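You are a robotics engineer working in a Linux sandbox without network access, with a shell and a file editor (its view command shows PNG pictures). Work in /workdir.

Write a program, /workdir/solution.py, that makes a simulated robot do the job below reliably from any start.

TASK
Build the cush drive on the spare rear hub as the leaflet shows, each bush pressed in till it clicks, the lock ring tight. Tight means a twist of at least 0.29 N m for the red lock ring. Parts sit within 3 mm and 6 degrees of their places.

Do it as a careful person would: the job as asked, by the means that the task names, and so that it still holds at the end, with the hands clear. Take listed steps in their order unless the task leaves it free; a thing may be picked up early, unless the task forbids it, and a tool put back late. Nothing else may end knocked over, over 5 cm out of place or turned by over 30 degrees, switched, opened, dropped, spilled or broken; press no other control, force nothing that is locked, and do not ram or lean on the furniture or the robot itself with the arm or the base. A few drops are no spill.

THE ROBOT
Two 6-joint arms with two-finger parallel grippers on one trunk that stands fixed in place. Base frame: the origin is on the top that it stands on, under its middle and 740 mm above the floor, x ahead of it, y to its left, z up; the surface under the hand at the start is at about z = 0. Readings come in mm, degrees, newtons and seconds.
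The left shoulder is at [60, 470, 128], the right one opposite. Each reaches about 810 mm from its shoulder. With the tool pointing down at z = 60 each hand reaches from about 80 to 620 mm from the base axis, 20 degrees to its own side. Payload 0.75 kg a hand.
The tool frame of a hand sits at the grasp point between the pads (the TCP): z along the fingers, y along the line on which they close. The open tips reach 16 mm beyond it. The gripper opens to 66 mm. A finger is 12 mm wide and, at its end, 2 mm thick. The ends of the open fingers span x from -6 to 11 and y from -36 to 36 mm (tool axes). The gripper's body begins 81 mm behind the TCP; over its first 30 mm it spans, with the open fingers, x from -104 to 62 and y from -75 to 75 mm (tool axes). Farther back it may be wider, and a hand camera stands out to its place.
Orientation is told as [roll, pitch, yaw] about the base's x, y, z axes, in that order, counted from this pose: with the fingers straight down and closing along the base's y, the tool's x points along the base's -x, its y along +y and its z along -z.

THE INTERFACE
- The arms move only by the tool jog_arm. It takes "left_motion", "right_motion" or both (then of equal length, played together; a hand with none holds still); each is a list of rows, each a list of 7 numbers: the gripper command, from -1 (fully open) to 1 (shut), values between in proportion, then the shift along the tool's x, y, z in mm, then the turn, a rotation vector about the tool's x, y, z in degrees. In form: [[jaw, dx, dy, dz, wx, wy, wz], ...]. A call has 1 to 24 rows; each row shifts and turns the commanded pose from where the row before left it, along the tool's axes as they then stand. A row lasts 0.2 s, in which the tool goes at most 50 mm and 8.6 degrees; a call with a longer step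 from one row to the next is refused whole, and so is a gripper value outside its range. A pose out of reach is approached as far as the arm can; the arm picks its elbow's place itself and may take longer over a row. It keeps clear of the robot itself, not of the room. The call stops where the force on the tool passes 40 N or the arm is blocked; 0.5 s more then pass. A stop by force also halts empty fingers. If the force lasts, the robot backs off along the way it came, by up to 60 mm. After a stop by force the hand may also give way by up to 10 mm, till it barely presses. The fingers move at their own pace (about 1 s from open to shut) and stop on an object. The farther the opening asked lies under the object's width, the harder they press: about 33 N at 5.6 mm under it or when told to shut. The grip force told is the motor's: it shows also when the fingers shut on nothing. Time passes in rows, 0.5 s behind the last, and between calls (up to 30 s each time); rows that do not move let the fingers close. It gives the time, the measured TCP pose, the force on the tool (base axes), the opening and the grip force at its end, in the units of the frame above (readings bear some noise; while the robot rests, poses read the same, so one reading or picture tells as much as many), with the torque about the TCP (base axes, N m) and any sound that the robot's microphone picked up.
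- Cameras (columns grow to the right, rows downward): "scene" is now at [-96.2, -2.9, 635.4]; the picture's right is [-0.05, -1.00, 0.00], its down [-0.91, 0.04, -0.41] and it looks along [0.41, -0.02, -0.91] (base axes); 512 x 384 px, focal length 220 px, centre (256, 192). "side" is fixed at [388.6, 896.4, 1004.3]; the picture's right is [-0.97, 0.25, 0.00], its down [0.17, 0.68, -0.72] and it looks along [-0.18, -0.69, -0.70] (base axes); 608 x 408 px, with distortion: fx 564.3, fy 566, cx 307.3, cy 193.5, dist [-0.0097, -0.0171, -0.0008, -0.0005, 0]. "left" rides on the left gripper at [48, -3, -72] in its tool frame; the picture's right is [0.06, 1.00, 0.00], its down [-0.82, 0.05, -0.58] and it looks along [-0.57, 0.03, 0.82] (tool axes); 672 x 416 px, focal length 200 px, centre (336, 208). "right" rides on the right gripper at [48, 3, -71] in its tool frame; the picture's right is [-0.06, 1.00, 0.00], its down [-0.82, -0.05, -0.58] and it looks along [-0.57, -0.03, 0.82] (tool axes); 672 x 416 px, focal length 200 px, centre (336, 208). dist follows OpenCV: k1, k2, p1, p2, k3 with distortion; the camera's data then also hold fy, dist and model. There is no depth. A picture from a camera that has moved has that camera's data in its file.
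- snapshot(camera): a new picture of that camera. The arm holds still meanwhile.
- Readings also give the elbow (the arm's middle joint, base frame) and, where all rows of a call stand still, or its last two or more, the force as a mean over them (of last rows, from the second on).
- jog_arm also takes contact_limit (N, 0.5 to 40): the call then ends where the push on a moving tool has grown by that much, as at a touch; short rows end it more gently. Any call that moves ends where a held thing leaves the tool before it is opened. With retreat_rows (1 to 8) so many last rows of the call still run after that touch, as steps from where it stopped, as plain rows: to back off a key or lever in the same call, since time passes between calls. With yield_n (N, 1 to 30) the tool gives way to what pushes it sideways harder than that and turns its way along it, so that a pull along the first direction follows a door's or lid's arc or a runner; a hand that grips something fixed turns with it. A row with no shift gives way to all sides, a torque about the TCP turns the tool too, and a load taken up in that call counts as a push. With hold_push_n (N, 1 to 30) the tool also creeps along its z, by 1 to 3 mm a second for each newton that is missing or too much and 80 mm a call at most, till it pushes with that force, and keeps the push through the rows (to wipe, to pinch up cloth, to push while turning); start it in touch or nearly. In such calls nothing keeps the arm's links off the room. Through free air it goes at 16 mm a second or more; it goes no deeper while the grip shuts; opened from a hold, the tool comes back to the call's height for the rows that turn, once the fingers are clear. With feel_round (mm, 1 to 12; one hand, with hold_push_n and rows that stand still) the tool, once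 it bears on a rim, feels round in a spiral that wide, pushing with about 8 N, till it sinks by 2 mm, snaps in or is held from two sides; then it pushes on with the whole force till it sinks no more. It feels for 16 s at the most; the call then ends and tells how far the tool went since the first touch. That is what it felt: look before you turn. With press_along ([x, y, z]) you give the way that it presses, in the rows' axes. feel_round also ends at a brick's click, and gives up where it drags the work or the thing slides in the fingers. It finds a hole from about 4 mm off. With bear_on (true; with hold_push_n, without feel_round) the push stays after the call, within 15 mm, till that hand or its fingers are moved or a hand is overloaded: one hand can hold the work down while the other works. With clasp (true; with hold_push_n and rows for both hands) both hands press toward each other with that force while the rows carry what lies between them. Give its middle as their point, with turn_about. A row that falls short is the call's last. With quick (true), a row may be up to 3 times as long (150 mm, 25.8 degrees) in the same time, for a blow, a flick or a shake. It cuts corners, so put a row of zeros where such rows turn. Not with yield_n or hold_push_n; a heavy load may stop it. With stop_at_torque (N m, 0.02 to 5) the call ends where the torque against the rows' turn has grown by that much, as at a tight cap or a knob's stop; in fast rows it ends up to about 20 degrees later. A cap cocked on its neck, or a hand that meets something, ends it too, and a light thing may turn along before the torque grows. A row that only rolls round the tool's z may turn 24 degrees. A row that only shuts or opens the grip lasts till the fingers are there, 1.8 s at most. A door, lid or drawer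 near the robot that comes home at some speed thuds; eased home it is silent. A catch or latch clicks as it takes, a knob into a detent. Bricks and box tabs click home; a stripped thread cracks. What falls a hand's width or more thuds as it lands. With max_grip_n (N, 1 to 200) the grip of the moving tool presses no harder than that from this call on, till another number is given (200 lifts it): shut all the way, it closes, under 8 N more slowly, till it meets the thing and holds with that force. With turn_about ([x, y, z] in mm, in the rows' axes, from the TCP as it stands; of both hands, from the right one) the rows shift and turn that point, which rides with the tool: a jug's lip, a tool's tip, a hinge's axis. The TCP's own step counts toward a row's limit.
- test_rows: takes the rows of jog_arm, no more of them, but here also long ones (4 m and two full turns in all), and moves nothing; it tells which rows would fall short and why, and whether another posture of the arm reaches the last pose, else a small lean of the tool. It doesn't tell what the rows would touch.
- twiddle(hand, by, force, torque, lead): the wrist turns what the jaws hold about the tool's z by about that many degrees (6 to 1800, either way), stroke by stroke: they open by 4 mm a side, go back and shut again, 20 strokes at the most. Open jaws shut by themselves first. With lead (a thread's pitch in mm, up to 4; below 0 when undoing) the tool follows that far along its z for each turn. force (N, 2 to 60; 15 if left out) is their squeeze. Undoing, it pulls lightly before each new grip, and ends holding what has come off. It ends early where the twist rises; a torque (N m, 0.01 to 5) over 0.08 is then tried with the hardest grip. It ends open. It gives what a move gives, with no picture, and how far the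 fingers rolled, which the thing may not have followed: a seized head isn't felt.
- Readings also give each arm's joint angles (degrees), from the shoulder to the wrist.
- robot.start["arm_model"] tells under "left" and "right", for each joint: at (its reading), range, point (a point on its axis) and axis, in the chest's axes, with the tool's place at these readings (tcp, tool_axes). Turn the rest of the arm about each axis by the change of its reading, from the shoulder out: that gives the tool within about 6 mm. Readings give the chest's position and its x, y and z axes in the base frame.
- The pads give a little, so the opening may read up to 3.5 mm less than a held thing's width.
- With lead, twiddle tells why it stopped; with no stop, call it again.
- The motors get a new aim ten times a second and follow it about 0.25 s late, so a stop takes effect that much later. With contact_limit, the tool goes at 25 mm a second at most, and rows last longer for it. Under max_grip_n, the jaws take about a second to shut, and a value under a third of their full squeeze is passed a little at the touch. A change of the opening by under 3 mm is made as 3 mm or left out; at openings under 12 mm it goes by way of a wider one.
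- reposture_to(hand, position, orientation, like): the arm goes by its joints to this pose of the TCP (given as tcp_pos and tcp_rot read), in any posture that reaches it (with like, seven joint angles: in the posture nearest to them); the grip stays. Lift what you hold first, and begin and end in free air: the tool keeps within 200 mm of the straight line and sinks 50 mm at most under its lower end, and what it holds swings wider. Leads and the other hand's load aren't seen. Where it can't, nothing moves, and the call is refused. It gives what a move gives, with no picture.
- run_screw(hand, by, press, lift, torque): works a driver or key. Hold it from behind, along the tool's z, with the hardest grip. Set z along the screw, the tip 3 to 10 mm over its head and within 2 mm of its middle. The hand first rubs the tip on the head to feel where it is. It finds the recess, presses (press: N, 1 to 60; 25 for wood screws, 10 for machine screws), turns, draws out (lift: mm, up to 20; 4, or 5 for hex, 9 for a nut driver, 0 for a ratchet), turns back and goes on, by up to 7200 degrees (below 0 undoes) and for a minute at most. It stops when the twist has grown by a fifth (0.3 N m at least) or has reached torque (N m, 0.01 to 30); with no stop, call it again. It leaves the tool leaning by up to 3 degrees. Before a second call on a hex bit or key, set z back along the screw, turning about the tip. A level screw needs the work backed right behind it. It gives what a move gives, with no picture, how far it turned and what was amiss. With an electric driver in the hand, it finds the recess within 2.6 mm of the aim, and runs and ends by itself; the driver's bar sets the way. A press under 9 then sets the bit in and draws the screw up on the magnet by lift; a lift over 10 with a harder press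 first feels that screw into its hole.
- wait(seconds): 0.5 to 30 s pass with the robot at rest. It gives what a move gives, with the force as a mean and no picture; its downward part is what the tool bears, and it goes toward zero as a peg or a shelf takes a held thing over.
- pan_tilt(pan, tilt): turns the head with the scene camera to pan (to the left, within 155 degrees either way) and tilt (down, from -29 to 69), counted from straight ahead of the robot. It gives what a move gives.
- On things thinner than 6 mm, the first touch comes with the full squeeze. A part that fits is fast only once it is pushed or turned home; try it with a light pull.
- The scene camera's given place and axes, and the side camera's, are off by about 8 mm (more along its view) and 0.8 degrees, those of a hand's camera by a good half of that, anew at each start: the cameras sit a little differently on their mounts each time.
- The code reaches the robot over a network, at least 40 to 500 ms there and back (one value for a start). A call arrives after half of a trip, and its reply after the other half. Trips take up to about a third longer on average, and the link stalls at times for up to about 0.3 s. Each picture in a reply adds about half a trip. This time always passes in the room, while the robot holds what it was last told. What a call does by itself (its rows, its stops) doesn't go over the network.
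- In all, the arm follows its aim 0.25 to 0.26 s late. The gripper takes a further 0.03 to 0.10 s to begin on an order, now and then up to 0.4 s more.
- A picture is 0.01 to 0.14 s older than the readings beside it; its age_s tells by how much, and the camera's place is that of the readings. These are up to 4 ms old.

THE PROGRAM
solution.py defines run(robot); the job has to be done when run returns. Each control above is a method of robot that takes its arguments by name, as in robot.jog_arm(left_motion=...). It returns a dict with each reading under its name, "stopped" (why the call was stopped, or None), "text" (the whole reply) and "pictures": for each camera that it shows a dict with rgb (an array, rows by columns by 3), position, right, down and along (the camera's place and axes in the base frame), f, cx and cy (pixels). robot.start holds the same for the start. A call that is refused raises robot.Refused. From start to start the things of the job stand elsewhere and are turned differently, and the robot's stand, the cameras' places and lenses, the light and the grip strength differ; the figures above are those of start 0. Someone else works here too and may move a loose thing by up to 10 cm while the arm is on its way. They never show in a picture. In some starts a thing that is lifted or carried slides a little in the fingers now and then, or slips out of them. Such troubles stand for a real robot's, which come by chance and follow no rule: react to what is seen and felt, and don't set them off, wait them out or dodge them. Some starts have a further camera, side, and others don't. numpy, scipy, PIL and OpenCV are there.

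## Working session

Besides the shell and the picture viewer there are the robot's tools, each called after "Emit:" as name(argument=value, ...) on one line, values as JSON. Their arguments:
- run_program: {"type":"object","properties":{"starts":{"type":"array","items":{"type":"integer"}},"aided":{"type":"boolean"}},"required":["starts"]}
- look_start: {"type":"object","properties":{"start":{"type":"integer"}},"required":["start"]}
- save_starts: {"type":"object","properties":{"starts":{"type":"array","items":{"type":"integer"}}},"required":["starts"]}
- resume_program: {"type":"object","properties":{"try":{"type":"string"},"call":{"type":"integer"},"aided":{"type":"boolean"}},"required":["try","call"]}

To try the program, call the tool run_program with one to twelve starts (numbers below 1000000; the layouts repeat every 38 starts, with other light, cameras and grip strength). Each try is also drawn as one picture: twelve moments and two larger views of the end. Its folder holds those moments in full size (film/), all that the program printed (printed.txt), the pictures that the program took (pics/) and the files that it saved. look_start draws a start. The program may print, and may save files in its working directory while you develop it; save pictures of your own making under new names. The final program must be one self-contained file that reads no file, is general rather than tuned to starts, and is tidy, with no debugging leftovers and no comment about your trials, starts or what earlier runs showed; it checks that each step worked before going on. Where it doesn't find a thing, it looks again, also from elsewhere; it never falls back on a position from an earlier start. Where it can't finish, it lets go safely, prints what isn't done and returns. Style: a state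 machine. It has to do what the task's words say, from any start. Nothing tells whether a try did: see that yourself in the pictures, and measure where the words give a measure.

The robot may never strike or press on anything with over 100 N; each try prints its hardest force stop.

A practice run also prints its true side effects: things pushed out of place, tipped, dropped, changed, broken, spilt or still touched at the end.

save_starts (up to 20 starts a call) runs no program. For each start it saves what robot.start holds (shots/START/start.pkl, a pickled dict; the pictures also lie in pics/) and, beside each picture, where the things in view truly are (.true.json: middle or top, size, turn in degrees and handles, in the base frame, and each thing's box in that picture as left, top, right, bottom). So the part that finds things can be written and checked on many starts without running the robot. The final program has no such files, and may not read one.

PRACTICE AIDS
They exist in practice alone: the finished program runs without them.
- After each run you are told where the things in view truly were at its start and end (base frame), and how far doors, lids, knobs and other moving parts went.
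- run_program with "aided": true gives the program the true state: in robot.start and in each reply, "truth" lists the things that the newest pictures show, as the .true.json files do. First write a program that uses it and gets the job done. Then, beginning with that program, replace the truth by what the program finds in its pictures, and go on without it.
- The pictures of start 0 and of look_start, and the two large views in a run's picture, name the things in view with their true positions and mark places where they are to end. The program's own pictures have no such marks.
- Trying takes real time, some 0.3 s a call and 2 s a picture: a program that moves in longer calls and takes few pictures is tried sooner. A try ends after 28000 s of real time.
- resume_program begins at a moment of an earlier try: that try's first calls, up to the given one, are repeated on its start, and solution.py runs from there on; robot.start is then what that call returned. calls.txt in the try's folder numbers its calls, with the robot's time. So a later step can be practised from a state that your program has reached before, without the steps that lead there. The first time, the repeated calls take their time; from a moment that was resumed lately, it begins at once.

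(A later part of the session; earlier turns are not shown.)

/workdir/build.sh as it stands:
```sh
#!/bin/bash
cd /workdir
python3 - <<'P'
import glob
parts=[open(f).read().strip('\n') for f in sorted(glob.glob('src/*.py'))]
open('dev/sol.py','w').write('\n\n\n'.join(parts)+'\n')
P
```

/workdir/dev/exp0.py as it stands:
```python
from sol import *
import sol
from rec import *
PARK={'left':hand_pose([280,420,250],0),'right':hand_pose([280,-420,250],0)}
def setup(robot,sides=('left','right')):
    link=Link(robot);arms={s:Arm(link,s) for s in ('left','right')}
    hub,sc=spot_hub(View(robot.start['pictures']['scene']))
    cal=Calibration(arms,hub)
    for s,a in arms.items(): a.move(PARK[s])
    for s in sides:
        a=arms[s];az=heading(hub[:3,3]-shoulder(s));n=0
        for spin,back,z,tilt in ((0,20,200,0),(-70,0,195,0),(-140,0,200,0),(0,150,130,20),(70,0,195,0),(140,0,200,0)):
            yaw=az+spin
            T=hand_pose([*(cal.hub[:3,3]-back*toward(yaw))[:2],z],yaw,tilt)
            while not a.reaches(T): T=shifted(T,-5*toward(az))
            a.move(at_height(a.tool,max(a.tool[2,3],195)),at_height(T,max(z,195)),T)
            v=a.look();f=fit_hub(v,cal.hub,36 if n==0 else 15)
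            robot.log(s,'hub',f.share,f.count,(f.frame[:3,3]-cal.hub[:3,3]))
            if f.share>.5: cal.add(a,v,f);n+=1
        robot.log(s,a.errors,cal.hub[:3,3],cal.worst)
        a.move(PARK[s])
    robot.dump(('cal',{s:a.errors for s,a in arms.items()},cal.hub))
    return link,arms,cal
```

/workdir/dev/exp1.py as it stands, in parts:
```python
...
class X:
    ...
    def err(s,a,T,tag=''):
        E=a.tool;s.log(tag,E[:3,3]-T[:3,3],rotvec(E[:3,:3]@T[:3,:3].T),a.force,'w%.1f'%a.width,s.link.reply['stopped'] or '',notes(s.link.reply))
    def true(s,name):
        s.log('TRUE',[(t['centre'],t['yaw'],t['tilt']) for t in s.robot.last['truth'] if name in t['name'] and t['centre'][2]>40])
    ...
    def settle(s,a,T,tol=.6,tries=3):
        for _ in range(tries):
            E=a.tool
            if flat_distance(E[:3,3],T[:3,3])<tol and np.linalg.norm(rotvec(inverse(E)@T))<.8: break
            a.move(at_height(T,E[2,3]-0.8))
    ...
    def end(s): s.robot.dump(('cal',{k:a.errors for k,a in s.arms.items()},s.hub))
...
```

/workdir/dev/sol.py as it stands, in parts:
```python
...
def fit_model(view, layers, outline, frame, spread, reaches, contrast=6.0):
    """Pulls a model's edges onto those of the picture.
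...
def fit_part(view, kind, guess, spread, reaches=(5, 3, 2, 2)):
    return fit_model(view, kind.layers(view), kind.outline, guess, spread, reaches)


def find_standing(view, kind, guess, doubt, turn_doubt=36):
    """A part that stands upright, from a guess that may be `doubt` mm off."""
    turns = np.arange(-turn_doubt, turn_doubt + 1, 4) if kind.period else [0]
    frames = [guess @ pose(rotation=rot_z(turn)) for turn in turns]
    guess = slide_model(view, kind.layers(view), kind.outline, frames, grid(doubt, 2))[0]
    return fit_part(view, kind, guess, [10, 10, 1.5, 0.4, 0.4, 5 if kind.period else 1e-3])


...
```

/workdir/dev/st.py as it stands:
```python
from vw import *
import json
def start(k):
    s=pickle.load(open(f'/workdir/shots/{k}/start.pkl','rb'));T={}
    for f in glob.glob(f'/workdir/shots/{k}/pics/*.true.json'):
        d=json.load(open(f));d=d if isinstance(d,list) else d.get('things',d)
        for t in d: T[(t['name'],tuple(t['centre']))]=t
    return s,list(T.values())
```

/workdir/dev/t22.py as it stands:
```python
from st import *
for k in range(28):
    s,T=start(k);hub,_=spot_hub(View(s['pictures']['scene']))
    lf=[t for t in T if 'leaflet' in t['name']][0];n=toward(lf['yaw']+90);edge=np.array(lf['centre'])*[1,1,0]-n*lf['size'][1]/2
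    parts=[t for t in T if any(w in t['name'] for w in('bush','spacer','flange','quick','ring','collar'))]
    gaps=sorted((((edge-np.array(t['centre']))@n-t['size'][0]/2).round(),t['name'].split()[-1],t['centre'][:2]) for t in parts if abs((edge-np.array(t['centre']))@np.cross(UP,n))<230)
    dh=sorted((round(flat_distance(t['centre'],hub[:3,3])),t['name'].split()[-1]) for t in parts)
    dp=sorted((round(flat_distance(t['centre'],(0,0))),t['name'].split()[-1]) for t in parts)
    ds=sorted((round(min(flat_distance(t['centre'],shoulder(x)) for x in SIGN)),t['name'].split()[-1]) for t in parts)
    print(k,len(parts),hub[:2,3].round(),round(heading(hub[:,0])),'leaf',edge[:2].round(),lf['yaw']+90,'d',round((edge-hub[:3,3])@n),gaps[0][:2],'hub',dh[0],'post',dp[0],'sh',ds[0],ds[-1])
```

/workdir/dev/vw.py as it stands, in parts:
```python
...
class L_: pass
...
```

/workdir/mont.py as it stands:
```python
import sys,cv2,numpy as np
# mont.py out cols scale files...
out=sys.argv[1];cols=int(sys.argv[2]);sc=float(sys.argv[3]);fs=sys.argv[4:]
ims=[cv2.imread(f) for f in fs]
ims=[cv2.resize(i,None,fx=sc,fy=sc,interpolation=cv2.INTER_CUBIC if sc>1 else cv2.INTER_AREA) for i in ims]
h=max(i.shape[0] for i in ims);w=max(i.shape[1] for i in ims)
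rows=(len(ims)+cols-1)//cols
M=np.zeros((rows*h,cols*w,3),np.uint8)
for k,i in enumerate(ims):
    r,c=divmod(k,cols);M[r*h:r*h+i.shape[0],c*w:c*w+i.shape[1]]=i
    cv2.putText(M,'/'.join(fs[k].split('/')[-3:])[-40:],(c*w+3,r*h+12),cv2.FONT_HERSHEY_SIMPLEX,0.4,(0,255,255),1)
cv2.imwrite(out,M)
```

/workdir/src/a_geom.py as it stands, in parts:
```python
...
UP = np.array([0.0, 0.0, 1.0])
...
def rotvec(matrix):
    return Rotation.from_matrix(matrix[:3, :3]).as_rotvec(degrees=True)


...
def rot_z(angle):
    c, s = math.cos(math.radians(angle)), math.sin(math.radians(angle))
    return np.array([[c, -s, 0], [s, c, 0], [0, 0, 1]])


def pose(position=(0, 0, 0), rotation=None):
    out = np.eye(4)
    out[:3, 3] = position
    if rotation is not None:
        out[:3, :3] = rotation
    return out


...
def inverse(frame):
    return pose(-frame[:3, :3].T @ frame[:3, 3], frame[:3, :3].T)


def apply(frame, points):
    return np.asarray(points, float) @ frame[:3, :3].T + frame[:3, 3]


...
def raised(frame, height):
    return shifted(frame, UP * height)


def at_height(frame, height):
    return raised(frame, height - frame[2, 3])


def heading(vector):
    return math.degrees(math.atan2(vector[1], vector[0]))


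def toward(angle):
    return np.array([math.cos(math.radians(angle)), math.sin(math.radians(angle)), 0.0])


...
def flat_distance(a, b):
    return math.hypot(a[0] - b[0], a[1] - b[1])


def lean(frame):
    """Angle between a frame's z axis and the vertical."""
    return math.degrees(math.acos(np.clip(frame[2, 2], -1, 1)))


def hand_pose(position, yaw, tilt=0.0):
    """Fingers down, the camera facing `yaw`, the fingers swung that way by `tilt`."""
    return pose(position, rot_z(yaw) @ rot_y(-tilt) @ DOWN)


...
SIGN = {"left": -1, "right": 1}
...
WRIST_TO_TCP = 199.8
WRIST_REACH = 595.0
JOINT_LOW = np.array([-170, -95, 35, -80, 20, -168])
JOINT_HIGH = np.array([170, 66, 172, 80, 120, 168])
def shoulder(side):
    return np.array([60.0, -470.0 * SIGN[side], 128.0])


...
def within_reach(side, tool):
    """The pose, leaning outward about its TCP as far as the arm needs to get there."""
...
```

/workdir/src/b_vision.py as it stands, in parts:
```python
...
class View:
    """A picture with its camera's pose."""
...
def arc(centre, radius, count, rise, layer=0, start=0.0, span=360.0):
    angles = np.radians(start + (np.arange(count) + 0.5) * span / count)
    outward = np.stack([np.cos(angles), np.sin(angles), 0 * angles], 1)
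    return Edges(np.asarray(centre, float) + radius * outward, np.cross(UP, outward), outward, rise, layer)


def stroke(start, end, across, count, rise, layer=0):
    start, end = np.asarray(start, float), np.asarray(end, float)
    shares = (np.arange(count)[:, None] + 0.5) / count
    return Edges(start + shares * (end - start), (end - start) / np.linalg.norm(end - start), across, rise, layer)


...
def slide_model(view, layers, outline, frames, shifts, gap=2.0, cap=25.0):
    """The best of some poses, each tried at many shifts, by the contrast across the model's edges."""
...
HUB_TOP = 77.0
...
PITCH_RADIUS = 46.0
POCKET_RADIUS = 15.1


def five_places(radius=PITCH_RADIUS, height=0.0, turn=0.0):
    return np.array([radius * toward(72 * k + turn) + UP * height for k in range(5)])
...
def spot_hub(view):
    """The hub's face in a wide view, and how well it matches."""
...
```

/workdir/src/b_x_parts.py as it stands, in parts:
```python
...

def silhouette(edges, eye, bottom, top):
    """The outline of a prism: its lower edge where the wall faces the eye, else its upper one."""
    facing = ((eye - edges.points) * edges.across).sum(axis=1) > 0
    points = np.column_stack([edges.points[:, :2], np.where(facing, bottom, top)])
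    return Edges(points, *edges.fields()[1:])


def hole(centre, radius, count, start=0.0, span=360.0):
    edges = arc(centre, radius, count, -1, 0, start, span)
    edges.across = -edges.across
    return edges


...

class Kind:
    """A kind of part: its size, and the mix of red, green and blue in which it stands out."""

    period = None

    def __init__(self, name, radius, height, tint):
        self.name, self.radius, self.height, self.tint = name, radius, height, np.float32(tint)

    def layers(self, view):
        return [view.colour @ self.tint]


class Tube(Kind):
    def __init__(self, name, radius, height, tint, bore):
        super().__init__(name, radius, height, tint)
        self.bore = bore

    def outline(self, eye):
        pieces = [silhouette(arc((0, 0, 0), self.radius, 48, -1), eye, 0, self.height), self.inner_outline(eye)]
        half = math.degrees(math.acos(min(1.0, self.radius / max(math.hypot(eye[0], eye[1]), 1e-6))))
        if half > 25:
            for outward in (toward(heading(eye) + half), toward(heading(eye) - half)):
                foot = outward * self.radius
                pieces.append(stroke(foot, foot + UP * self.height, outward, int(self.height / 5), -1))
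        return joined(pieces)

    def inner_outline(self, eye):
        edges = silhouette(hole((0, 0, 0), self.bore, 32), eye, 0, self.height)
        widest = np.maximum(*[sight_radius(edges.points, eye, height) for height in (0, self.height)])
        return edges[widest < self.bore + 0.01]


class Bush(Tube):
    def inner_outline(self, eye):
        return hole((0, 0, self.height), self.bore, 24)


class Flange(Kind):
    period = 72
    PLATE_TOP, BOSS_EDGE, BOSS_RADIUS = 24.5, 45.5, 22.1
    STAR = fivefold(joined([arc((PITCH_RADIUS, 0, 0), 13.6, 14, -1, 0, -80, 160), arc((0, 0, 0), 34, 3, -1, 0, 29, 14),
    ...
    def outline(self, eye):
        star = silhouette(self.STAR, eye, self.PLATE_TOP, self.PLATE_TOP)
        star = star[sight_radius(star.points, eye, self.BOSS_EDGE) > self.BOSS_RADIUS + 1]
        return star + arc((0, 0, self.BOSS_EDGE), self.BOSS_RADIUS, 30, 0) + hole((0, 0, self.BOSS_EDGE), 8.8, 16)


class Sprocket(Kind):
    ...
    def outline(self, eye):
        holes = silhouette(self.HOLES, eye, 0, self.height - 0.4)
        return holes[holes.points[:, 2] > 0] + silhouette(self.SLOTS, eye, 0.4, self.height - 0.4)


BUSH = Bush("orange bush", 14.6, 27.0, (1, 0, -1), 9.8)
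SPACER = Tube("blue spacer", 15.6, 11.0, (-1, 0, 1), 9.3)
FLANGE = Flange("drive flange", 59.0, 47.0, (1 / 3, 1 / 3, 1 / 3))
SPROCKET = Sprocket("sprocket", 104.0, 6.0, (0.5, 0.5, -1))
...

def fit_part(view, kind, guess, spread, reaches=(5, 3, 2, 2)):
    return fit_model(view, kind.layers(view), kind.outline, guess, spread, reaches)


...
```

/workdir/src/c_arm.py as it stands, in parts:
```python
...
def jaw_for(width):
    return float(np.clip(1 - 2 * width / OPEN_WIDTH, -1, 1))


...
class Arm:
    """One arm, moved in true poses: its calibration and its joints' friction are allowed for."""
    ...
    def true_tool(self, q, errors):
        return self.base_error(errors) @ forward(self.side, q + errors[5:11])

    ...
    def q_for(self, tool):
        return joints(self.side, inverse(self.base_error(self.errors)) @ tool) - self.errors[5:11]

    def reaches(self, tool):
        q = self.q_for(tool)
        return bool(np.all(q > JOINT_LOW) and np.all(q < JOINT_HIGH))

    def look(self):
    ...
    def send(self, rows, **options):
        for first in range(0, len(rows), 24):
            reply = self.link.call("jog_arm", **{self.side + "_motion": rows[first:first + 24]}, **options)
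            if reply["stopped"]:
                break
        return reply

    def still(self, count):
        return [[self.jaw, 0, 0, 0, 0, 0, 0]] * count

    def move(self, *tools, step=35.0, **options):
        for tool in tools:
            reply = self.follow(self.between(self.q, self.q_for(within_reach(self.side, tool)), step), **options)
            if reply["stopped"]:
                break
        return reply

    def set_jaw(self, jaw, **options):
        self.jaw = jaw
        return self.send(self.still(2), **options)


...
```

```bash
cd /workdir/dev && export OMP_NUM_THREADS=1 && sed -i "s/for k in range(28):/for k in range(7,28):/; s/    lf=\[t for t in T if 'leaflet' in t\['name'\]\]\[0\];/    lf=([t for t in T if 'leaflet' in t['name']]+[dict(yaw=-90,centre=[999,0,0],size=[0,0])])[0];/; s/gaps\[0\]\[:2\]/int(gaps[0][0]),gaps[0][1]/" t22.py && python3 t22.py; cd ..; python3 mont.py pics/m.png 3 1.2 shots/{1,7,8,9,13,16}/pics/000_scene.png
```

```text
7 10 [292.  16.] -4 leaf [999.   0.] 0 d 707 495 bush hub (180, 'ring') post (96, 'bush') sh (237, 'bush') (633, 'bush')
8 10 [282.  66.] -4 leaf [523.  38.] -4.0 d 242 43 sprocket hub (106, 'bush') post (207, 'bush') sh (132, 'bush') (587, 'collar')
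9 10 [274.  -8.] -8 leaf [522.   8.] -4.0 d 246 53 bush hub (153, 'bush') post (125, 'bush') sh (275, 'flange') (585, 'bush')
10 10 [252. -46.] 0 leaf [ 509. -112.] 1.0 d 255 62 sprocket hub (139, 'bush') post (99, 'spacer') sh (215, 'bush') (534, 'bush')
11 10 [268.  32.] 0 leaf [514.  44.] -1.0 d 245 31 bush hub (142, 'bush') post (111, 'collar') sh (300, 'ring') (600, 'bush')
12 10 [274.  18.] 0 leaf [529.  62.] -7.0 d 248 118 bush hub (112, 'bush') post (139, 'bush') sh (219, 'collar') (499, 'bush')
13 10 [270.  32.] 4 leaf [999.   0.] 0 d 729 562 sprocket hub (124, 'bush') post (148, 'bush') sh (176, 'spacer') (529, 'bush')
14 10 [238. -70.] 4 leaf [495. -62.] 4.0 d 257 60 bush hub (133, 'spacer') post (116, 'spacer') sh (193, 'ring') (575, 'bush')
15 10 [256.  48.] 0 leaf [999.   0.] 0 d 743 542 sprocket hub (135, 'bush') post (124, 'bush') sh (194, 'spacer') (549, 'bush')
16 10 [284.  64.] -8 leaf [999.   0.] 0 d 715 559 sprocket hub (139, 'bush') post (174, 'bush') sh (230, 'collar') (579, 'bush')
17 10 [292. -64.] 4 leaf [543. -22.] 8.0 d 255 61 spacer hub (148, 'bush') post (146, 'bush') sh (284, 'bush') (616, 'spacer')
18 10 [270. -82.] -4 leaf [ 529. -104.] -5.0 d 260 59 ring hub (121, 'bush') post (170, 'collar') sh (242, 'bush') (548, 'ring')
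19 10 [262. -26.] -4 leaf [493. -43.] -8.0 d 231 40 ring hub (139, 'bush') post (124, 'bush') sh (216, 'bush') (544, 'bush')
20 10 [282.  68.] -4 leaf [999.   0.] 0 d 717 521 sprocket hub (120, 'bush') post (147, 'ring') sh (247, 'spacer') (548, 'bush')
21 10 [260.  36.] 4 leaf [999.   0.] 0 d 739 534 sprocket hub (126, 'bush') post (81, 'bush') sh (131, 'bush') (509, 'bush')
22 10 [276.   8.] 0 leaf [517. -36.] 2.0 d 239 30 flange hub (140, 'bush') post (136, 'bush') sh (251, 'spacer') (582, 'bush')
23 10 [238. -16.] 0 leaf [999.   0.] 0 d 761 632 spacer hub (143, 'bush') post (107, 'bush') sh (259, 'bush') (461, 'spacer')
24 10 [274.  -4.] -4 leaf [517.  76.] -3.0 d 238 58 collar hub (117, 'bush') post (107, 'bush') sh (288, 'spacer') (586, 'collar')
25 10 [232. -20.] 0 leaf [496. -35.] -1.0 d 264 51 sprocket hub (126, 'collar') post (108, 'bush') sh (268, 'bush') (547, 'spacer')
26 10 [284.  68.] 8 leaf [999.   0.] 0 d 715 484 ring hub (131, 'spacer') post (123, 'collar') sh (262, 'bush') (576, 'ring')
27 10 [292.  14.] 8 leaf [522. 107.] 3.0 d 234 64 bush hub (145, 'bush') post (175, 'bush') sh (165, 'spacer') (587, 'bush')
```

View /workdir/pics/m.png

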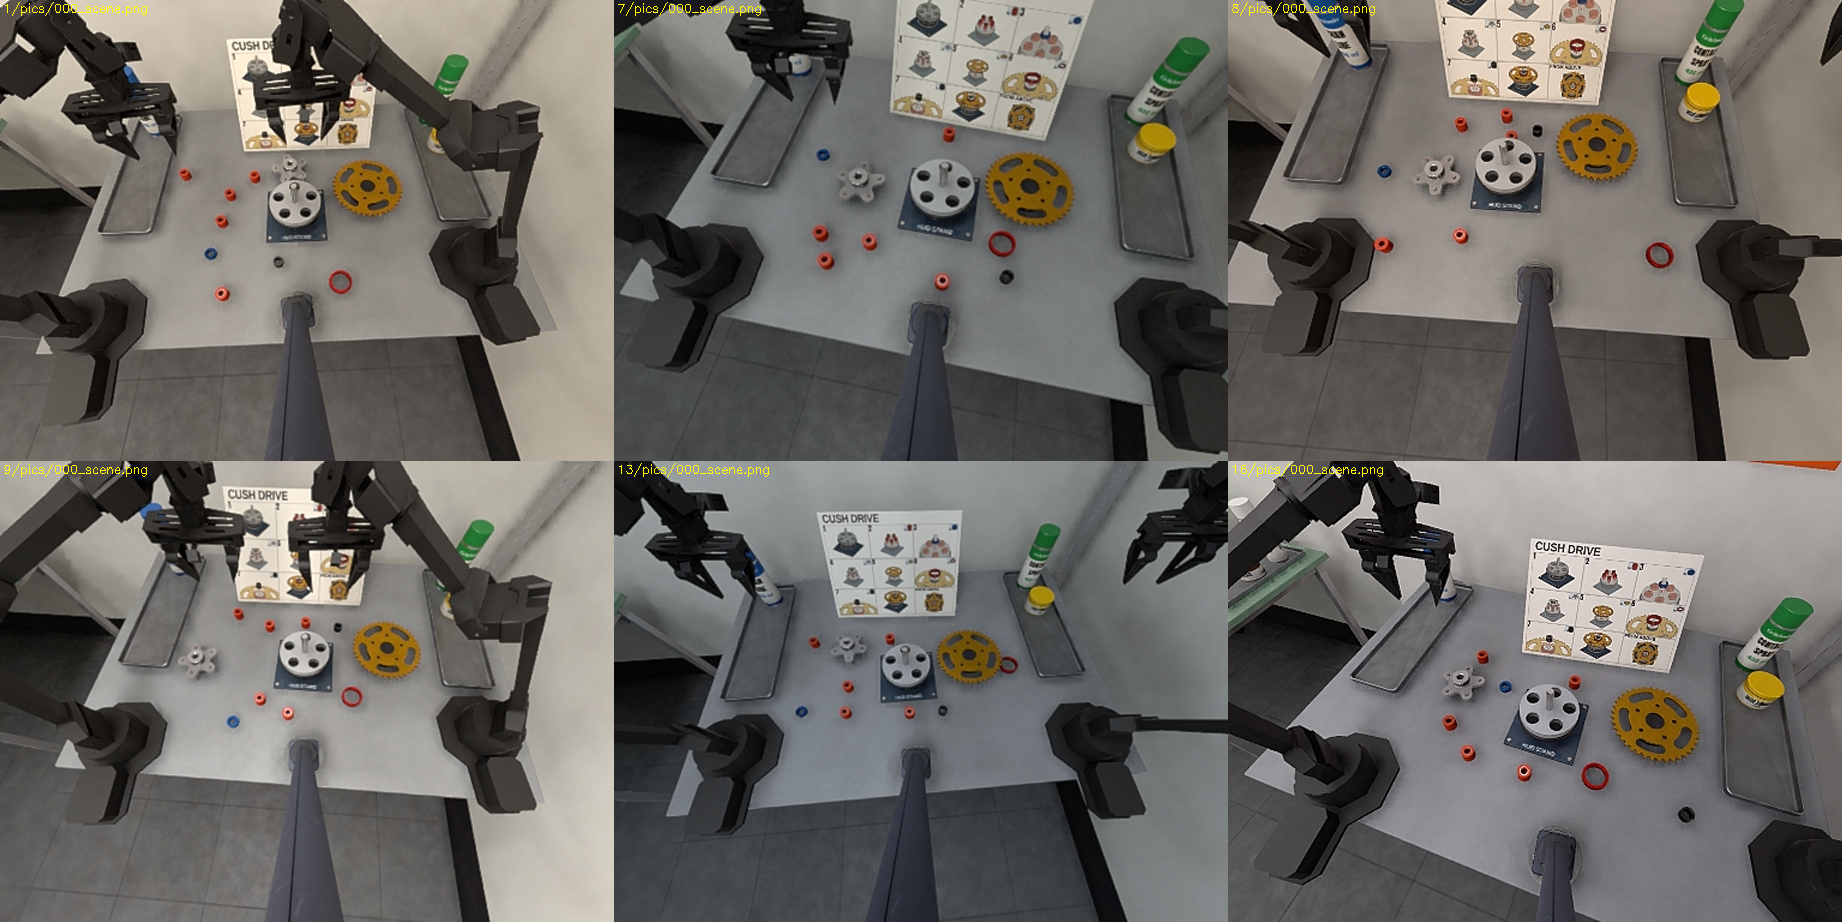

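```bash
cd /workdir && export OMP_NUM_THREADS=1 && cat > src/d_room.py <<'E'
# ---------------------------------------------------------------- keeping clear

def slab(xs, ys, z, pad):
    """Points (x, y, z, pad) that cover a rectangle across the tool."""
    x, y = np.meshgrid(*[np.linspace(low, high, 1 + math.ceil((high - low) / 14)) for low, high in (xs, ys)])
    return np.stack([x.ravel(), y.ravel(), np.full(x.size, z), np.full(x.size, pad)], 1)


HAND_BODY = np.concatenate([slab((-38, 25), (-77, 77), -75, 5), slab((25, 62), (-14, 14), -70, 6),
                            slab((-120, -45), (-35, 35), -99, 5), slab((-120, -115), (-35, 35), -138, 5),
                            [(0, 0, z, 50) for z in (-150, -180, -210)]])
FINGER_BODY = np.concatenate([slab(xs, (0, thickness), z, 0) for z, xs, thickness in (
    (16, (-2, 9), 3), (8, (-4, 11), 6), (0, (-7, 13), 10), (-9, (-10, 16), 14), (-18, (-14, 20), 18),
    (-31, (-21, 25), 23), (-45, (-28, 30), 27), (-60, (-26, 26), 28))])


def hand_points(opening):
    finger = FINGER_BODY + [0, opening / 2, 0, 0]
    return np.concatenate([HAND_BODY, finger, finger * [1, -1, 1, 1]])


def load_points(kind, hold):
    """Points round the underside of a part that lies at `hold` in the tool's frame."""
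    rims = [arc((0, 0, 0), radius, 6 + int(radius / 2), 0).points for radius in np.arange(kind.radius, 0, -16)]
    points = apply(hold, np.concatenate(rims))
    return np.column_stack([points, np.zeros(len(points))])


class Room:
    """What stands on the table, as upright columns (x, y, radius, top), and the leaflet behind them."""

    ROBOT = [(0, 0, 53, 34), (0, 0, 47, 54), (0, 0, 35, 100), (-15, 0, 33, 700)] \
        + [(*shoulder(side)[:2], radius, top) for side in SIGN for radius, top in ((102, 20), (68, 170))]
    LEAFLET_SLOPE = 0.3

    def __init__(self, hub, leaflet, parts):
        self.leaflet = inverse(leaflet)
        self.columns = np.array(self.ROBOT + [(*hub[:2, 3], 76, HUB_TOP - 4), (*hub[:2, 3], AXLE_RADIUS, AXLE_TOP)]
                                + [column for part in parts for column in part.columns()], float)

    def clearance(self, tool, body):
        points, pads = apply(tool, body[:, :3]), body[:, 3]
        near = self.columns[np.hypot(*(self.columns[:, :2] - tool[:2, 3]).T) < self.columns[:, 2] + 260]
        aside = np.hypot(points[:, :1] - near[:, 0], points[:, 1:2] - near[:, 1]) - near[:, 2]
        gaps = np.maximum(aside, points[:, 2:] - near[:, 3]).min(axis=1, initial=99.0)
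        before_leaflet = self.LEAFLET_SLOPE * points[:, 2] - apply(self.leaflet, points)[:, 0]
        return float((np.minimum(gaps, before_leaflet) - pads).min())


class Part:
    def __init__(self, kind, frame):
        self.kind, self.frame = kind, frame

    @property
    def place(self):
        return self.frame[:3, 3]

    def columns(self):
        return [(*self.place[:2], radius, self.place[2] + top) for radius, top in self.kind.steps]


def strain(arm, room, tools, body):
    """How awkward some poses are for an arm; infinite if one is out of reach or touches something."""
    angles = np.array([arm.q_for(tool) for tool in tools])
    if np.any(angles < JOINT_LOW) or np.any(angles > JOINT_HIGH):
        return math.inf
    gap = room.clearance(tools[0], body)
    if gap < 1:
        return math.inf
    stretch = max(0, 55 - angles[:, 2].min())
    return 0.12 * max(0, 14 - gap) ** 2 + 0.015 * stretch ** 2 + 0.01 * abs(angles[0, 5]) + 0.03 * abs(angles[0, 3])


def best_placing(arm, room, kind, grip, seats):
    """The easiest of some seats, and of the turns that the part allows there: (strain, the part's frame)."""
    body, options = hand_points(kind.release), []
    for seat in seats:
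        for turn in range(0, 360, kind.period or 15):
            frame = seat @ pose(rotation=rot_z(turn))
            tool = frame @ grip
            cost = strain(arm, room, [tool, raised(tool, kind.run_in)], body)
            options.append((cost + kind.view_cost(tool, seat), frame))
    return min(options, key=lambda option: option[0])


def plan_grasp(arms, room, part, seats):
    """The easiest way to take a part to one of its seats: (strain, arm, tool pose in the part's frame)."""
    kind, best = part.kind, (math.inf, None, None)
    for tilt_cost, grips in kind.grips():
        for arm in arms:
            if tilt_cost >= best[0]:
                continue
            body = hand_points(kind.opening)
            picks = [(tilt_cost + strain(arm, room, [part.frame @ grip, raised(part.frame @ grip, 15)], body), grip)
                     for grip in grips]
            for cost, grip in sorted(picks, key=lambda pick: pick[0])[:4 if kind.period else 1]:
                if cost < best[0]:
                    cost += best_placing(arm, room, kind, grip, seats)[0]
                    best = min(best, (cost, arm, grip), key=lambda plan: plan[0])
    return best


def plan_way(arm, room, goal, body):
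    """Poses that take the hand up, across and down to the goal: the lowest way that keeps clear."""
    start, options = arm.tool, []
    lowest = max(start[2, 3], goal[2, 3])
    between = shoulder(arm.side) + 300 * toward(heading(goal[:3, 3] - shoulder(arm.side)) / 2)
    for height in np.arange(lowest, max(lowest + 1, 250), 25):
        ends = [at_height(start, height), at_height(goal, height)]
        swings = [rot_z(heading(between - shoulder(arm.side)) - heading(end[:3, 3] - shoulder(arm.side))) for end in ends]
        turning = [pose([*between[:2], height], swing @ end[:3, :3]) for swing, end in zip(swings, ends)]
        for way in (ends, [ends[0], *turning, ends[1]]):
            angles = [arm.q_near(tool) for tool in way]
            route = [q for pair in zip(angles, angles[1:]) for q in arm.between(*pair, 20)]
            gaps = [room.clearance(arm.true_tool(q, arm.errors), body) for q in angles[:1] + route]
            if min(gaps) >= min(18, gaps[0] - 1, gaps[-1] - 1) and min(gaps) > 6:
                return way + [goal]
            options.append((min(gaps), way + [goal]))
    return max(options, key=lambda option: option[0])[1]
E
python3 - <<'E'
s=open('src/b_x_parts.py').read()
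a=s.index("class Kind");b=s.index("    def outline(self, eye):\n        pieces")
s=s[:a]+'''class Kind:
    """A kind of part: how it looks and how it is held."""

    period = None
    opening = release = 48.0
    depth, force, run_in = 9.0, 20.0, 15.0

    def __init__(self, name, radius, height, tint, **handling):
        self.name, self.radius, self.height, self.tint = name, radius, height, np.float32(tint)
        self.steps = [(radius + 0.5, height)]
        vars(self).update(handling)

    def layers(self, view):
        return [view.colour @ self.tint]

    def grip(self, yaw, tilt):
        """The tool's pose in the part's frame when the fingertips hold its upper edge."""
        tips = self.height - self.depth + 6 * abs(math.sin(math.radians(tilt)))
        return hand_pose(UP * (tips + 3), yaw, tilt) @ pose([-PAD_MIDDLE, 0, 3 - FINGER_TIP])

    def grips(self):
        for tilt in (0, 10, -10, 18, -18, 26, -26):
            yield 0.5 * abs(tilt), [self.grip(yaw, tilt) for yaw in range(0, 360, 15)]

    def view_cost(self, tool, seat):
        return 0.0


class Tube(Kind):
    def __init__(self, name, radius, height, tint, bore, **handling):
        super().__init__(name, radius, height, tint, **handling)
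        self.bore = bore

'''+s[b:]
s=s.replace('''        return hole((0, 0, self.height), self.bore, 24)
''','''        return hole((0, 0, self.height), self.bore, 24)

    def view_cost(self, tool, seat):
        """A pocket's x axis points away from the axle, which should not stand before the camera."""
        return 2 * (1 - tool[:2, 0] @ seat[:2, 0])
''')
s=s.replace('''        return holes[holes.points[:, 2] > 0] + silhouette(self.SLOTS, eye, 0.4, self.height - 0.4)
''','''        return holes[holes.points[:, 2] > 0] + silhouette(self.SLOTS, eye, 0.4, self.height - 0.4)

    def grips(self):
        spoke = hand_pose([self.SLOT_RADIUS, 0, self.height - self.depth], 0) @ pose([-PAD_MIDDLE, 0, -FINGER_TIP])
        yield 0.0, [pose(rotation=rot_z(turn)) @ spoke for turn in range(0, 360, 72)]
''')
a=s.index('BUSH = Bush(');b=s.index("def fit_part")
s=s[:a]+'''BUSH = Bush("orange bush", 14.6, 27.0, (1, 0, -1), 9.8, depth=8.0, force=10.0, opening=46.0, release=38.0, run_in=35.0)
SPACER = Tube("blue spacer", 15.6, 11.0, (-1, 0, 1), 9.3, depth=8.0, release=37.0, run_in=72.0)
FLANGE = Flange("drive flange", 59.6, 47.0, (1 / 3, 1 / 3, 1 / 3), depth=13.0, force=200.0, opening=62.0, release=56.0,
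                run_in=60.0, steps=[(60, 31), (23, 47)])
SPROCKET = Sprocket("sprocket", 104.0, 6.0, (0.5, 0.5, -1), depth=14.0, force=200.0, opening=40.0, release=34.0, run_in=55.0)
RING = Tube("red lock ring", 28.6, 14.0, (1, -1, 0), 22.8, depth=10.0, opening=66.0, release=66.0, run_in=45.0)
COLLAR = Tube("black collar", 13.3, 20.0, (-1 / 3, -1 / 3, -1 / 3), 9.2, depth=10.0, opening=44.0, release=38.0, run_in=30.0)


'''+s[b:]
s=s.replace("def silhouette(","FINGER_TIP = 16.0\nPAD_MIDDLE = 2.0\n\n\ndef silhouette(",1)
open('src/b_x_parts.py','w').write(s)
s=open('src/b_vision.py').read()
s=s.replace("POCKET_RADIUS = 15.1\n","POCKET_RADIUS = 15.1\nAXLE_RADIUS = 8.5\nAXLE_TOP = 142.5\n")
s+='''

def spot_leaflet(view, hub):
    """The foot of the leaflet's bright face behind the hub; its x axis points into the leaflet."""
    foot = stroke((0, -170, 0), (0, 170, 0), (1, 0, 0), 60, 1)
    frames = [pose([hub[0, 3], 0, 0], rot_z(turn)) for turn in range(-12, 13, 2)]
    shifts = np.array([(x, y, 0.0) for x in range(160, 320, 3) for y in range(-150, 151, 50)])
    return slide_model(view, [view.grey], lambda eye: foot, frames, shifts, gap=1.5, cap=50)[0]
'''
open('src/b_vision.py','w').write(s)
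s=open('src/c_arm.py').read()
s=s.replace("self.q_for(within_reach(self.side, tool))","self.q_near(tool)")
s=s.replace("    def reaches(self","    def q_near(self, tool):\n        return self.q_for(within_reach(self.side, tool))\n\n    def reaches(self")
open('src/c_arm.py','w').write(s)
s=open('src/a_geom.py').read()
s=s.replace("WRIST_REACH = 595.0","WRIST_REACH = 593.0")
open('src/a_geom.py','w').write(s)
E
./build.sh; cat > dev/t23.py <<'E'
from st import *
import time
KINDS={'bush':BUSH,'spacer':SPACER,'flange':FLANGE,'quick':SPROCKET,'lock':RING,'collar':COLLAR}
def parts_of(T):
    out=[]
    for t in T:
        for w,k in KINDS.items():
            if w in t['name']: out.append(Part(k,pose([*t['centre'][:2],t['foot_top_z'][0]],rot_z(t['yaw']))))
    return out
SEATZ={SPACER:77,FLANGE:72.5,SPROCKET:97,RING:104,COLLAR:119.5}
if __name__=='__main__':
  for k in range(28):
    s,T=start(k);v=View(s['pictures']['scene']);hub,_=spot_hub(v);lf=spot_leaflet(v,hub);t0=time.time()
    L=[t for t in T if 'leaflet' in t['name']];e=''
    if L: l=L[0];n=toward(l['yaw']+90);e=round((lf[:3,3]-(np.array(l['centre'])-n*l['size'][1]/2))@n),round(heading(lf[:,0])-l['yaw']-90)
    link=L_();link.reply=s;arms=[Arm(link,x) for x in SIGN]
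    P=parts_of(T);done=[];seats=[hub@pose(rotation=rot_z(72*i))@pose([46,0,-14.5]) for i in range(5)];out=''
    bs=sorted([p for p in P if p.kind is BUSH],key=lambda p:-max(flat_distance(p.place,shoulder(x)) for x in SIGN)-(500 if min(flat_distance(p.place,shoulder(x)) for x in SIGN)>575 else 0))
    for p in bs+[p for kk in SEATZ for p in P if p.kind is kk]:
        P.remove(p);room=Room(hub,lf,P+done);S=seats if p.kind is BUSH else [at_height(hub,SEATZ[p.kind])]
        c,a,g=plan_grasp(arms,room,p,S)
        if a is None: out+=' %s:NONE'%p.kind.name[-4:];continue
        f=best_placing(a,room,p.kind,g,S)[1];done.append(Part(p.kind,f))
        if p.kind is BUSH: seats=[x for x in seats if flat_distance(x[:3,3],f[:3,3])>5]
        out+=' %s%s%d/%d'%(p.kind.name.split()[-1][:2],a.side[0].upper(),round(180-lean(g)),c)
    print(k,e,out,round(time.time()-t0,1))
E
cd dev; python3 t23.py
```

```text
0 (10, -1)  buL0/3 buL0/4 buL0/9 buR0/4 buL0/5 spL0/7 flL0/0 spR0/10 riR10/17 coR0/6 0.4
1 (-6, 1)  buL0/4 buL0/4 buL0/8 buL10/13 buL18/13 spL10/13 flR0/4 spR0/10 riR0/10 coL10/8 0.4
2 (1, 1)  buL10/11 buL0/4 buL0/7 buL10/10 buR0/4 spR0/8 flL10/5 spR0/10 riR0/19 coR10/7 0.4
3 (-9, -1)  buL0/4 buL0/4 buL0/6 buL10/11 buR0/4 spL0/11 flL10/5 spR0/10 riR18/27 coR0/2 0.3
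4 (6, 1)  buR10/9 buL0/4 buL0/4 buR18/17 buR0/5 spL10/15 flL18/9 spR0/10 riR0/10 coR0/3 0.5
5 (9, 1)  buR10/9 buL0/4 buR0/4 buL0/4 buR0/5 spL10/13 flL10/6 spR0/10 riR0/11 coR0/1 0.4
6 (6, 1)  buL0/4 buL0/4 buR0/4 buR0/4 buR0/6 spL0/8 flL0/3 spR0/10 riR0/14 coR0/2 0.3
7   buL18/14 buL0/4 buL0/4 buL0/5 buR10/10 spL0/7 flL0/0 spR0/10 riR10/16 coR10/7 0.5
8 (21, 0)  buL10/8 buL0/4 buL0/5 buL0/4 buL10/10 spL0/7 flL0/0 spR0/11 riR18/19 coR26/16 0.4
9 (3, 0)  buR10/9 buL0/4 buL0/4 buL0/4 buR0/4 spL0/8 flL0/2 spR0/10 riR0/12 coR0/2 0.4
10 (-12, -1)  buL0/4 buL0/4 buL10/13 buL10/13 buR0/4 spR10/13 flL10/5 spR0/10 riR10/27 coR0/2 0.4
11 (20, 1)  buR10/10 buL0/4 buL0/4 buL0/4 buR0/4 spL0/7 flL0/0 spR0/10 riR10/16 coL0/2 0.4
12 (-13, -1)  buL0/4 buL0/8 buR0/4 buL0/4 buR0/4 spL0/7 flL0/0 spR0/10 riR0/14 coR0/6 0.3
13   buL0/4 buL0/4 buL0/4 buL0/4 buR10/10 spL0/7 flL0/0 spR0/10 riR10/16 coR10/7 0.4
14 (-6, 2)  buL0/8 buL0/4 buR0/4 buR0/4 buR10/10 spR0/7 flL18/9 spR0/9 riR0/10 coR0/1 0.4
15   buL0/3 buL0/4 buL0/4 buL0/5 buR0/4 spL0/7 flL0/0 spR0/10 riR10/16 coL0/6 0.3
16   buL10/9 buL0/5 buL0/4 buL0/4 buL0/6 spL0/7 flL0/0 spR0/10 riL0/13 coR18/11 0.5
17 (7, 0)  buL0/6 buL0/6 buR10/11 buR0/4 buR0/5 spL18/16 flL18/10 spR0/10 riR0/11 coR0/3 0.5
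18 (-5, -1)  buL0/8 buL10/9 buR10/12 buR0/6 buR0/4 spL18/17 flL18/11 spR0/9 riR0/13 coR0/2 0.5
19 (-4, 0)  buL0/3 buL0/4 buL0/7 buR0/7 buR0/5 spL0/11 flL10/5 spR0/10 riR0/13 coR0/2 0.4
20   buL0/3 buL0/4 buL0/4 buL0/4 buL0/8 spL0/7 flL0/0 spR0/11 riL0/12 coR18/11 0.4
21   buL10/9 buL0/5 buL0/4 buL0/5 buR10/15 spL0/7 flL0/0 spR0/10 riR10/16 coR10/7 0.5
22 (5, 0)  buR10/9 buL0/4 buL0/4 buL0/5 buR0/4 spL0/7 flL0/0 spR0/10 riR0/12 coR0/4 0.4
23   buL0/4 buL0/4 buL0/4 buL0/5 buR0/6 spL0/7 flL0/1 spR0/10 riR0/14 coR10/8 0.3
24 (18, 1)  buL0/3 buL0/4 buL0/4 buR0/4 buR0/8 spL0/7 flL0/1 spR0/10 riR0/13 coR18/19 0.4
25 (8, -1)  buL0/4 buL0/4 buL0/5 buL0/5 buR0/4 spR0/7 flL0/1 spR0/10 riR0/12 coR26/18 0.4
26   buL0/4 buL0/4 buL0/4 buL0/5 buL0/6 spL0/10 flL0/0 spR0/11 riL0/14 coL0/2 0.4
27 (14, 1)  buR10/9 buL0/4 buL0/4 buR0/4 buL0/4 spL0/7 flL0/0 spR0/10 riR10/17 coR10/7 0.3
```

```bash
cd /workdir && export OMP_NUM_THREADS=1 && cat > dev/exp2.py <<'E'
from exp1 import *
KINDS={'bush':BUSH,'spacer':SPACER,'flange':FLANGE,'quick':SPROCKET,'lock':RING,'collar':COLLAR}
def parts_of(T):
    return [Part(k,pose([*t['centre'][:2],t['foot_top_z'][0]],rot_z(t['yaw']))) for t in T for w,k in KINDS.items() if w in t['name']]
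SPREAD={BUSH:[2,.5,1.5,.5,2,1e-3]}
class Y(X):
    def __init__(s,robot):
        super().__init__(robot)
        s.parts=parts_of(robot.start['truth']);s.done=[]
        v=View(robot.start['pictures']['scene']);s.leaflet=spot_leaflet(v,s.hub)
        s.pockets=[s.hub@pose(rotation=rot_z(72*i))@pose([46,0,-15]) for i in range(5)]
    def room(s,without=None): return Room(s.hub,s.leaflet,[p for p in s.parts+s.done if p is not without])
    def go(s,a,T,body,without=None):
        way=plan_way(a,s.room(without),T,body);r=a.move(*way)
        if r['stopped']: s.log('STOP',r['stopped'])
    def park(s,a): s.go(a,PARK[a.side],hand_points(66))
    def pick(s,part,seats):
        kind=part.kind;c,a,g=plan_grasp(s.arms.values(),s.room(part),part,seats)
        for b in s.arms.values():
            if b is not a and flat_distance(b.tool[:3,3],PARK[b.side][:3,3])>30: s.park(b)
        a.jaw=-1
        G=part.frame@g;V=raised(G,(kind.depth+28) if kind.radius<40 else 60)
        if kind is SPROCKET: V=hand_pose([*(part.place+15*toward(heading(part.place-shoulder(a.side))))[:2],120],heading(part.place-shoulder(a.side)))
        s.go(a,V,hand_points(66));v=a.look();f=find_standing(v,kind,part.frame,20)
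        s.log('found',kind.name,f.frame[:3,3],round(heading(f.frame[:,0]),1),'%.2f'%f.share);part.frame=pose(f.frame[:3,3],rot_z(heading(f.frame[:,0])))
        c,a,g=plan_grasp([a],s.room(part),part,seats);G=part.frame@g
        a.jaw=jaw_for(kind.opening);s.go(a,raised(G,kind.depth+16),hand_points(kind.opening));a.move(raised(G,kind.depth+6));s.settle(a,G,1.0)
        v=a.look();f=fit_part(v,kind,part.frame,[3,3,1.5,.4,.4,2 if kind.period else 1e-3]);s.log('again',f.frame[:3,3]-part.place,'%.2f'%f.share,'tilt',180-lean(g))
        part.frame=pose(f.frame[:3,3],rot_z(heading(f.frame[:,0])));G=part.frame@g
        a.move(G);s.err(a,G,'at');hold=inverse(a.tool)@part.frame
        a.set_jaw(1,max_grip_n=kind.force);s.log('grip',a.width,s.link.reply[a.side+'_gripper_force'])
        a.move(raised(a.tool,25));s.err(a,raised(G,25),'lift');s.parts.remove(part)
        hold[1,3]=0;return a,hold
    def load(s,a,kind,hold,sp=(2,1,2,2,3,2)):
        v=a.look();al=pose(rotation=rot_z(heading(inverse(hold)[:,0]*[1,1,0,0]))) if not kind.period else np.eye(4)
        h=hold@al;ol=kind.outline
        if kind is BUSH:
            sc=np.array([1.02,min(1,(a.width+2.6)/29.2),1])
            def ol(eye):
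                e=BUSH.outline(eye/sc);e.points=e.points*sc;return e
        spread=list(sp)
        if not kind.period: spread=[2,.7,1.5,.7,3,1e-3]
        f=fit_model(v,kind.layers(v),ol,v.tool@h,spread,(8,5,3,2,2));new=inverse(v.tool)@f.frame@inverse(al)
        s.log('load',new[:3,3],'moved',new[:3,3]-hold[:3,3],rotvec(new[:3,:3]@hold[:3,:3].T),'share %.2f'%f.share,f.count,'w',a.width);return new
    def bring(s,a,kind,hold,seats,above):
        """above: height of the part's underside"""
        c,F=best_placing(a,s.room(),kind,inverse(hold),seats)
        T=at_height(F,above)@inverse(hold);body=np.r_[hand_points(a.width),load_points(kind,hold)]
        s.go(a,raised(T,18),body);hold=s.load(a,kind,hold)
        T=at_height(F,above)@inverse(hold);a.move(raised(T,8),T);s.settle(a,T);s.err(a,T,'hover');return F,hold
    def down(s,a,F,hold,z,tag='down',**kw):
        T=at_height(F,z)@inverse(hold);a.move(T,touching=True,step=8,**kw);s.err(a,T,tag+' %.0f'%z)
    def press(s,a,F,hold,n,rows=12,**kw):
        a.send(a.still(rows),hold_push_n=n,press_along=[float(x) for x in a.tool[:3,:3].T@-UP],**kw);s.err(a,F@inverse(hold),'press')
    def leave(s,a,kind,F,up=30):
        a.move(raised(a.tool,.5),touching=True);s.log('eased',a.force)
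        a.set_jaw(jaw_for(kind.release),max_grip_n=200);T=raised(a.tool,up);a.move(T);s.err(a,T,'left');s.done.append(Part(kind,F))
        a.jaw=-1;a.move(raised(T,10));v=a.look();f=fit_part(v,kind,F,[3,3,4,2,2,3 if kind.period else 1e-3],(8,5,3,2))
        s.log('seat',f.frame[:3,3]-F[:3,3],rotvec(inverse(F)@f.frame),'%.2f'%f.share);s.true(kind.name.split()[-1] if kind is not SPROCKET else 'quick')
    def bushes(s):
        bs=sorted([p for p in s.parts if p.kind is BUSH],key=lambda p:-max(flat_distance(p.place,shoulder(x)) for x in SIGN))
        for p in bs:
            a,hold=s.pick(p,s.pockets);hold=s.load(a,BUSH,hold)
            F,hold=s.bring(a,BUSH,hold,s.pockets,82);s.pockets=[x for x in s.pockets if flat_distance(x[:3,3],F[:3,3])>5]
            s.down(a,F,hold,70);s.down(a,F,hold,62)
            a.set_jaw(1,max_grip_n=200);s.press(a,F,hold,28)
            a.send(a.still(3));s.err(a,F@inverse(hold),'after')
            s.leave(a,BUSH,F)
E
cat > solution.py <<'E'
import sys; sys.path.insert(0,'/workdir/dev')
from exp2 import *
def run(robot):
    robot=Rec(robot,('009',52))
    x=Y(robot);x.end()
    x.bushes()
    S=[at_height(x.hub,77)]
    a,hold=x.pick([p for p in x.parts if p.kind is SPACER][0],S);hold=x.load(a,SPACER,hold)
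    F,hold=x.bring(a,SPACER,hold,S,AXLE_TOP+5)
    for z in (135,110,85,78): x.down(a,F,hold,z)
    x.leave(a,SPACER,F,70)
    S=[at_height(x.hub,72.5)]
    a,hold=x.pick([p for p in x.parts if p.kind is FLANGE][0],S);hold=x.load(a,FLANGE,hold)
    F,hold=x.bring(a,FLANGE,hold,S,AXLE_TOP+5)
    for z in (135,120,100,93): x.down(a,F,hold,z)
    hold=x.load(a,FLANGE,hold)
    for z in (84,76,70): x.down(a,F,hold,z)
    x.press(a,F,hold,12)
    x.leave(a,FLANGE,F,50)
    S=[at_height(x.hub,97)]
    a,hold=x.pick([p for p in x.parts if p.kind is SPROCKET][0],S);hold=x.load(a,SPROCKET,hold,(3,3,5,6,6,3));x.true('quick')
    robot.log([t for t in robot.last['truth'] if 'quick' in t['name']])
E
```

```text
(no output)
```

Emit:
resume_program(try="009_start24", call=52, aided=true)

```text
start 24: the program ran to its end; ended at 448 s after 257 calls; force stops 1, the hardest at 43 N; side effects: cd sprocket is still touched; picture: runs/012_start24/film.png
truly, at the start (base frame, mm): blue inner spacer middle [323.0, 353.0, 6.0], turned 27.0 degrees; five-pin drive flange middle [379.0, 153.0, 24.0], turned 116.0 degrees; quick-change sprocket middle [354.0, -251.0, 23.0], turned -90.0 degrees; black axle collar middle [440.0, -24.0, 10.0], turned 146.0 degrees; orange cush bush middle [158.0, 11.0, 14.0], turned 116.0 degrees; orange cush bush middle [230.0, 144.0, 14.0], turned 137.0 degrees; orange cush bush middle [66.0, 111.0, 14.0], turned 143.0 degrees; orange cush bush middle [94.0, 51.0, 14.0], turned -37.0 degrees; orange cush bush middle [110.0, 164.0, 14.0], turned 68.0 degrees; red lock ring middle [94.0, -73.0, 7.0], turned -46.0 degrees; awning hub grease tin middle [477.0, -506.0, 34.0], turned -94.0 degrees; steel drip pan middle [422.0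, -497.0, 10.0], turned -94.0 degrees; awning contact spray can middle [597.0, -509.0, 107.0], turned -94.0 degrees; black sprocket rest middle [354.0, -251.0, 10.0], turned -100.0 degrees; cush drive leaflet middle [613.0, 71.0, 133.0], turned -93.0 degrees; steel drip pan middle [489.0, 461.0, 10.0], turned -94.0 degrees
truly, at the end (base frame, mm): blue inner spacer middle [261.0, -4.0, 84.0], turned -14.0 degrees; five-pin drive flange middle [257.0, -6.0, 114.0], turned 112.0 degrees; quick-change sprocket middle [354.0, -250.0, 45.0], turned -89.0 degrees; black axle collar middle [440.0, -24.0, 10.0], turned 146.0 degrees; orange cush bush middle [307.0, -10.0, 86.0], turned 110.0 degrees; orange cush bush middle [226.0, 25.0, 76.0], turned 151.0 degrees; orange cush bush middle [222.0, -29.0, 76.0], turned -117.0 degrees; orange cush bush middle [272.0, -49.0, 77.0], turned -20.0 degrees; orange cush bush middle [278.0, 38.0, 76.0], turned 57.0 degrees; red lock ring middle [94.0, -73.0, 7.0], turned -46.0 degrees; black sprocket rest middle [354.0, -250.0, 10.0], turned -100.0 degrees; steel drip pan middle [422.0, -497.0, 10.0], turned -94.0 degrees; steel drip pan middle [489.0, 461.0, 10.0], turned -94.0 degrees; awning hub grease tin middle [477.0, -506.0, 34.0], turned -94.0 degrees; cush drive leaflet middle [613.0, 71.0, 133.0], turned -93.0 degrees; awning contact spray can middle [597.0, -509.0, 107.0], turned -94.0 degrees
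```

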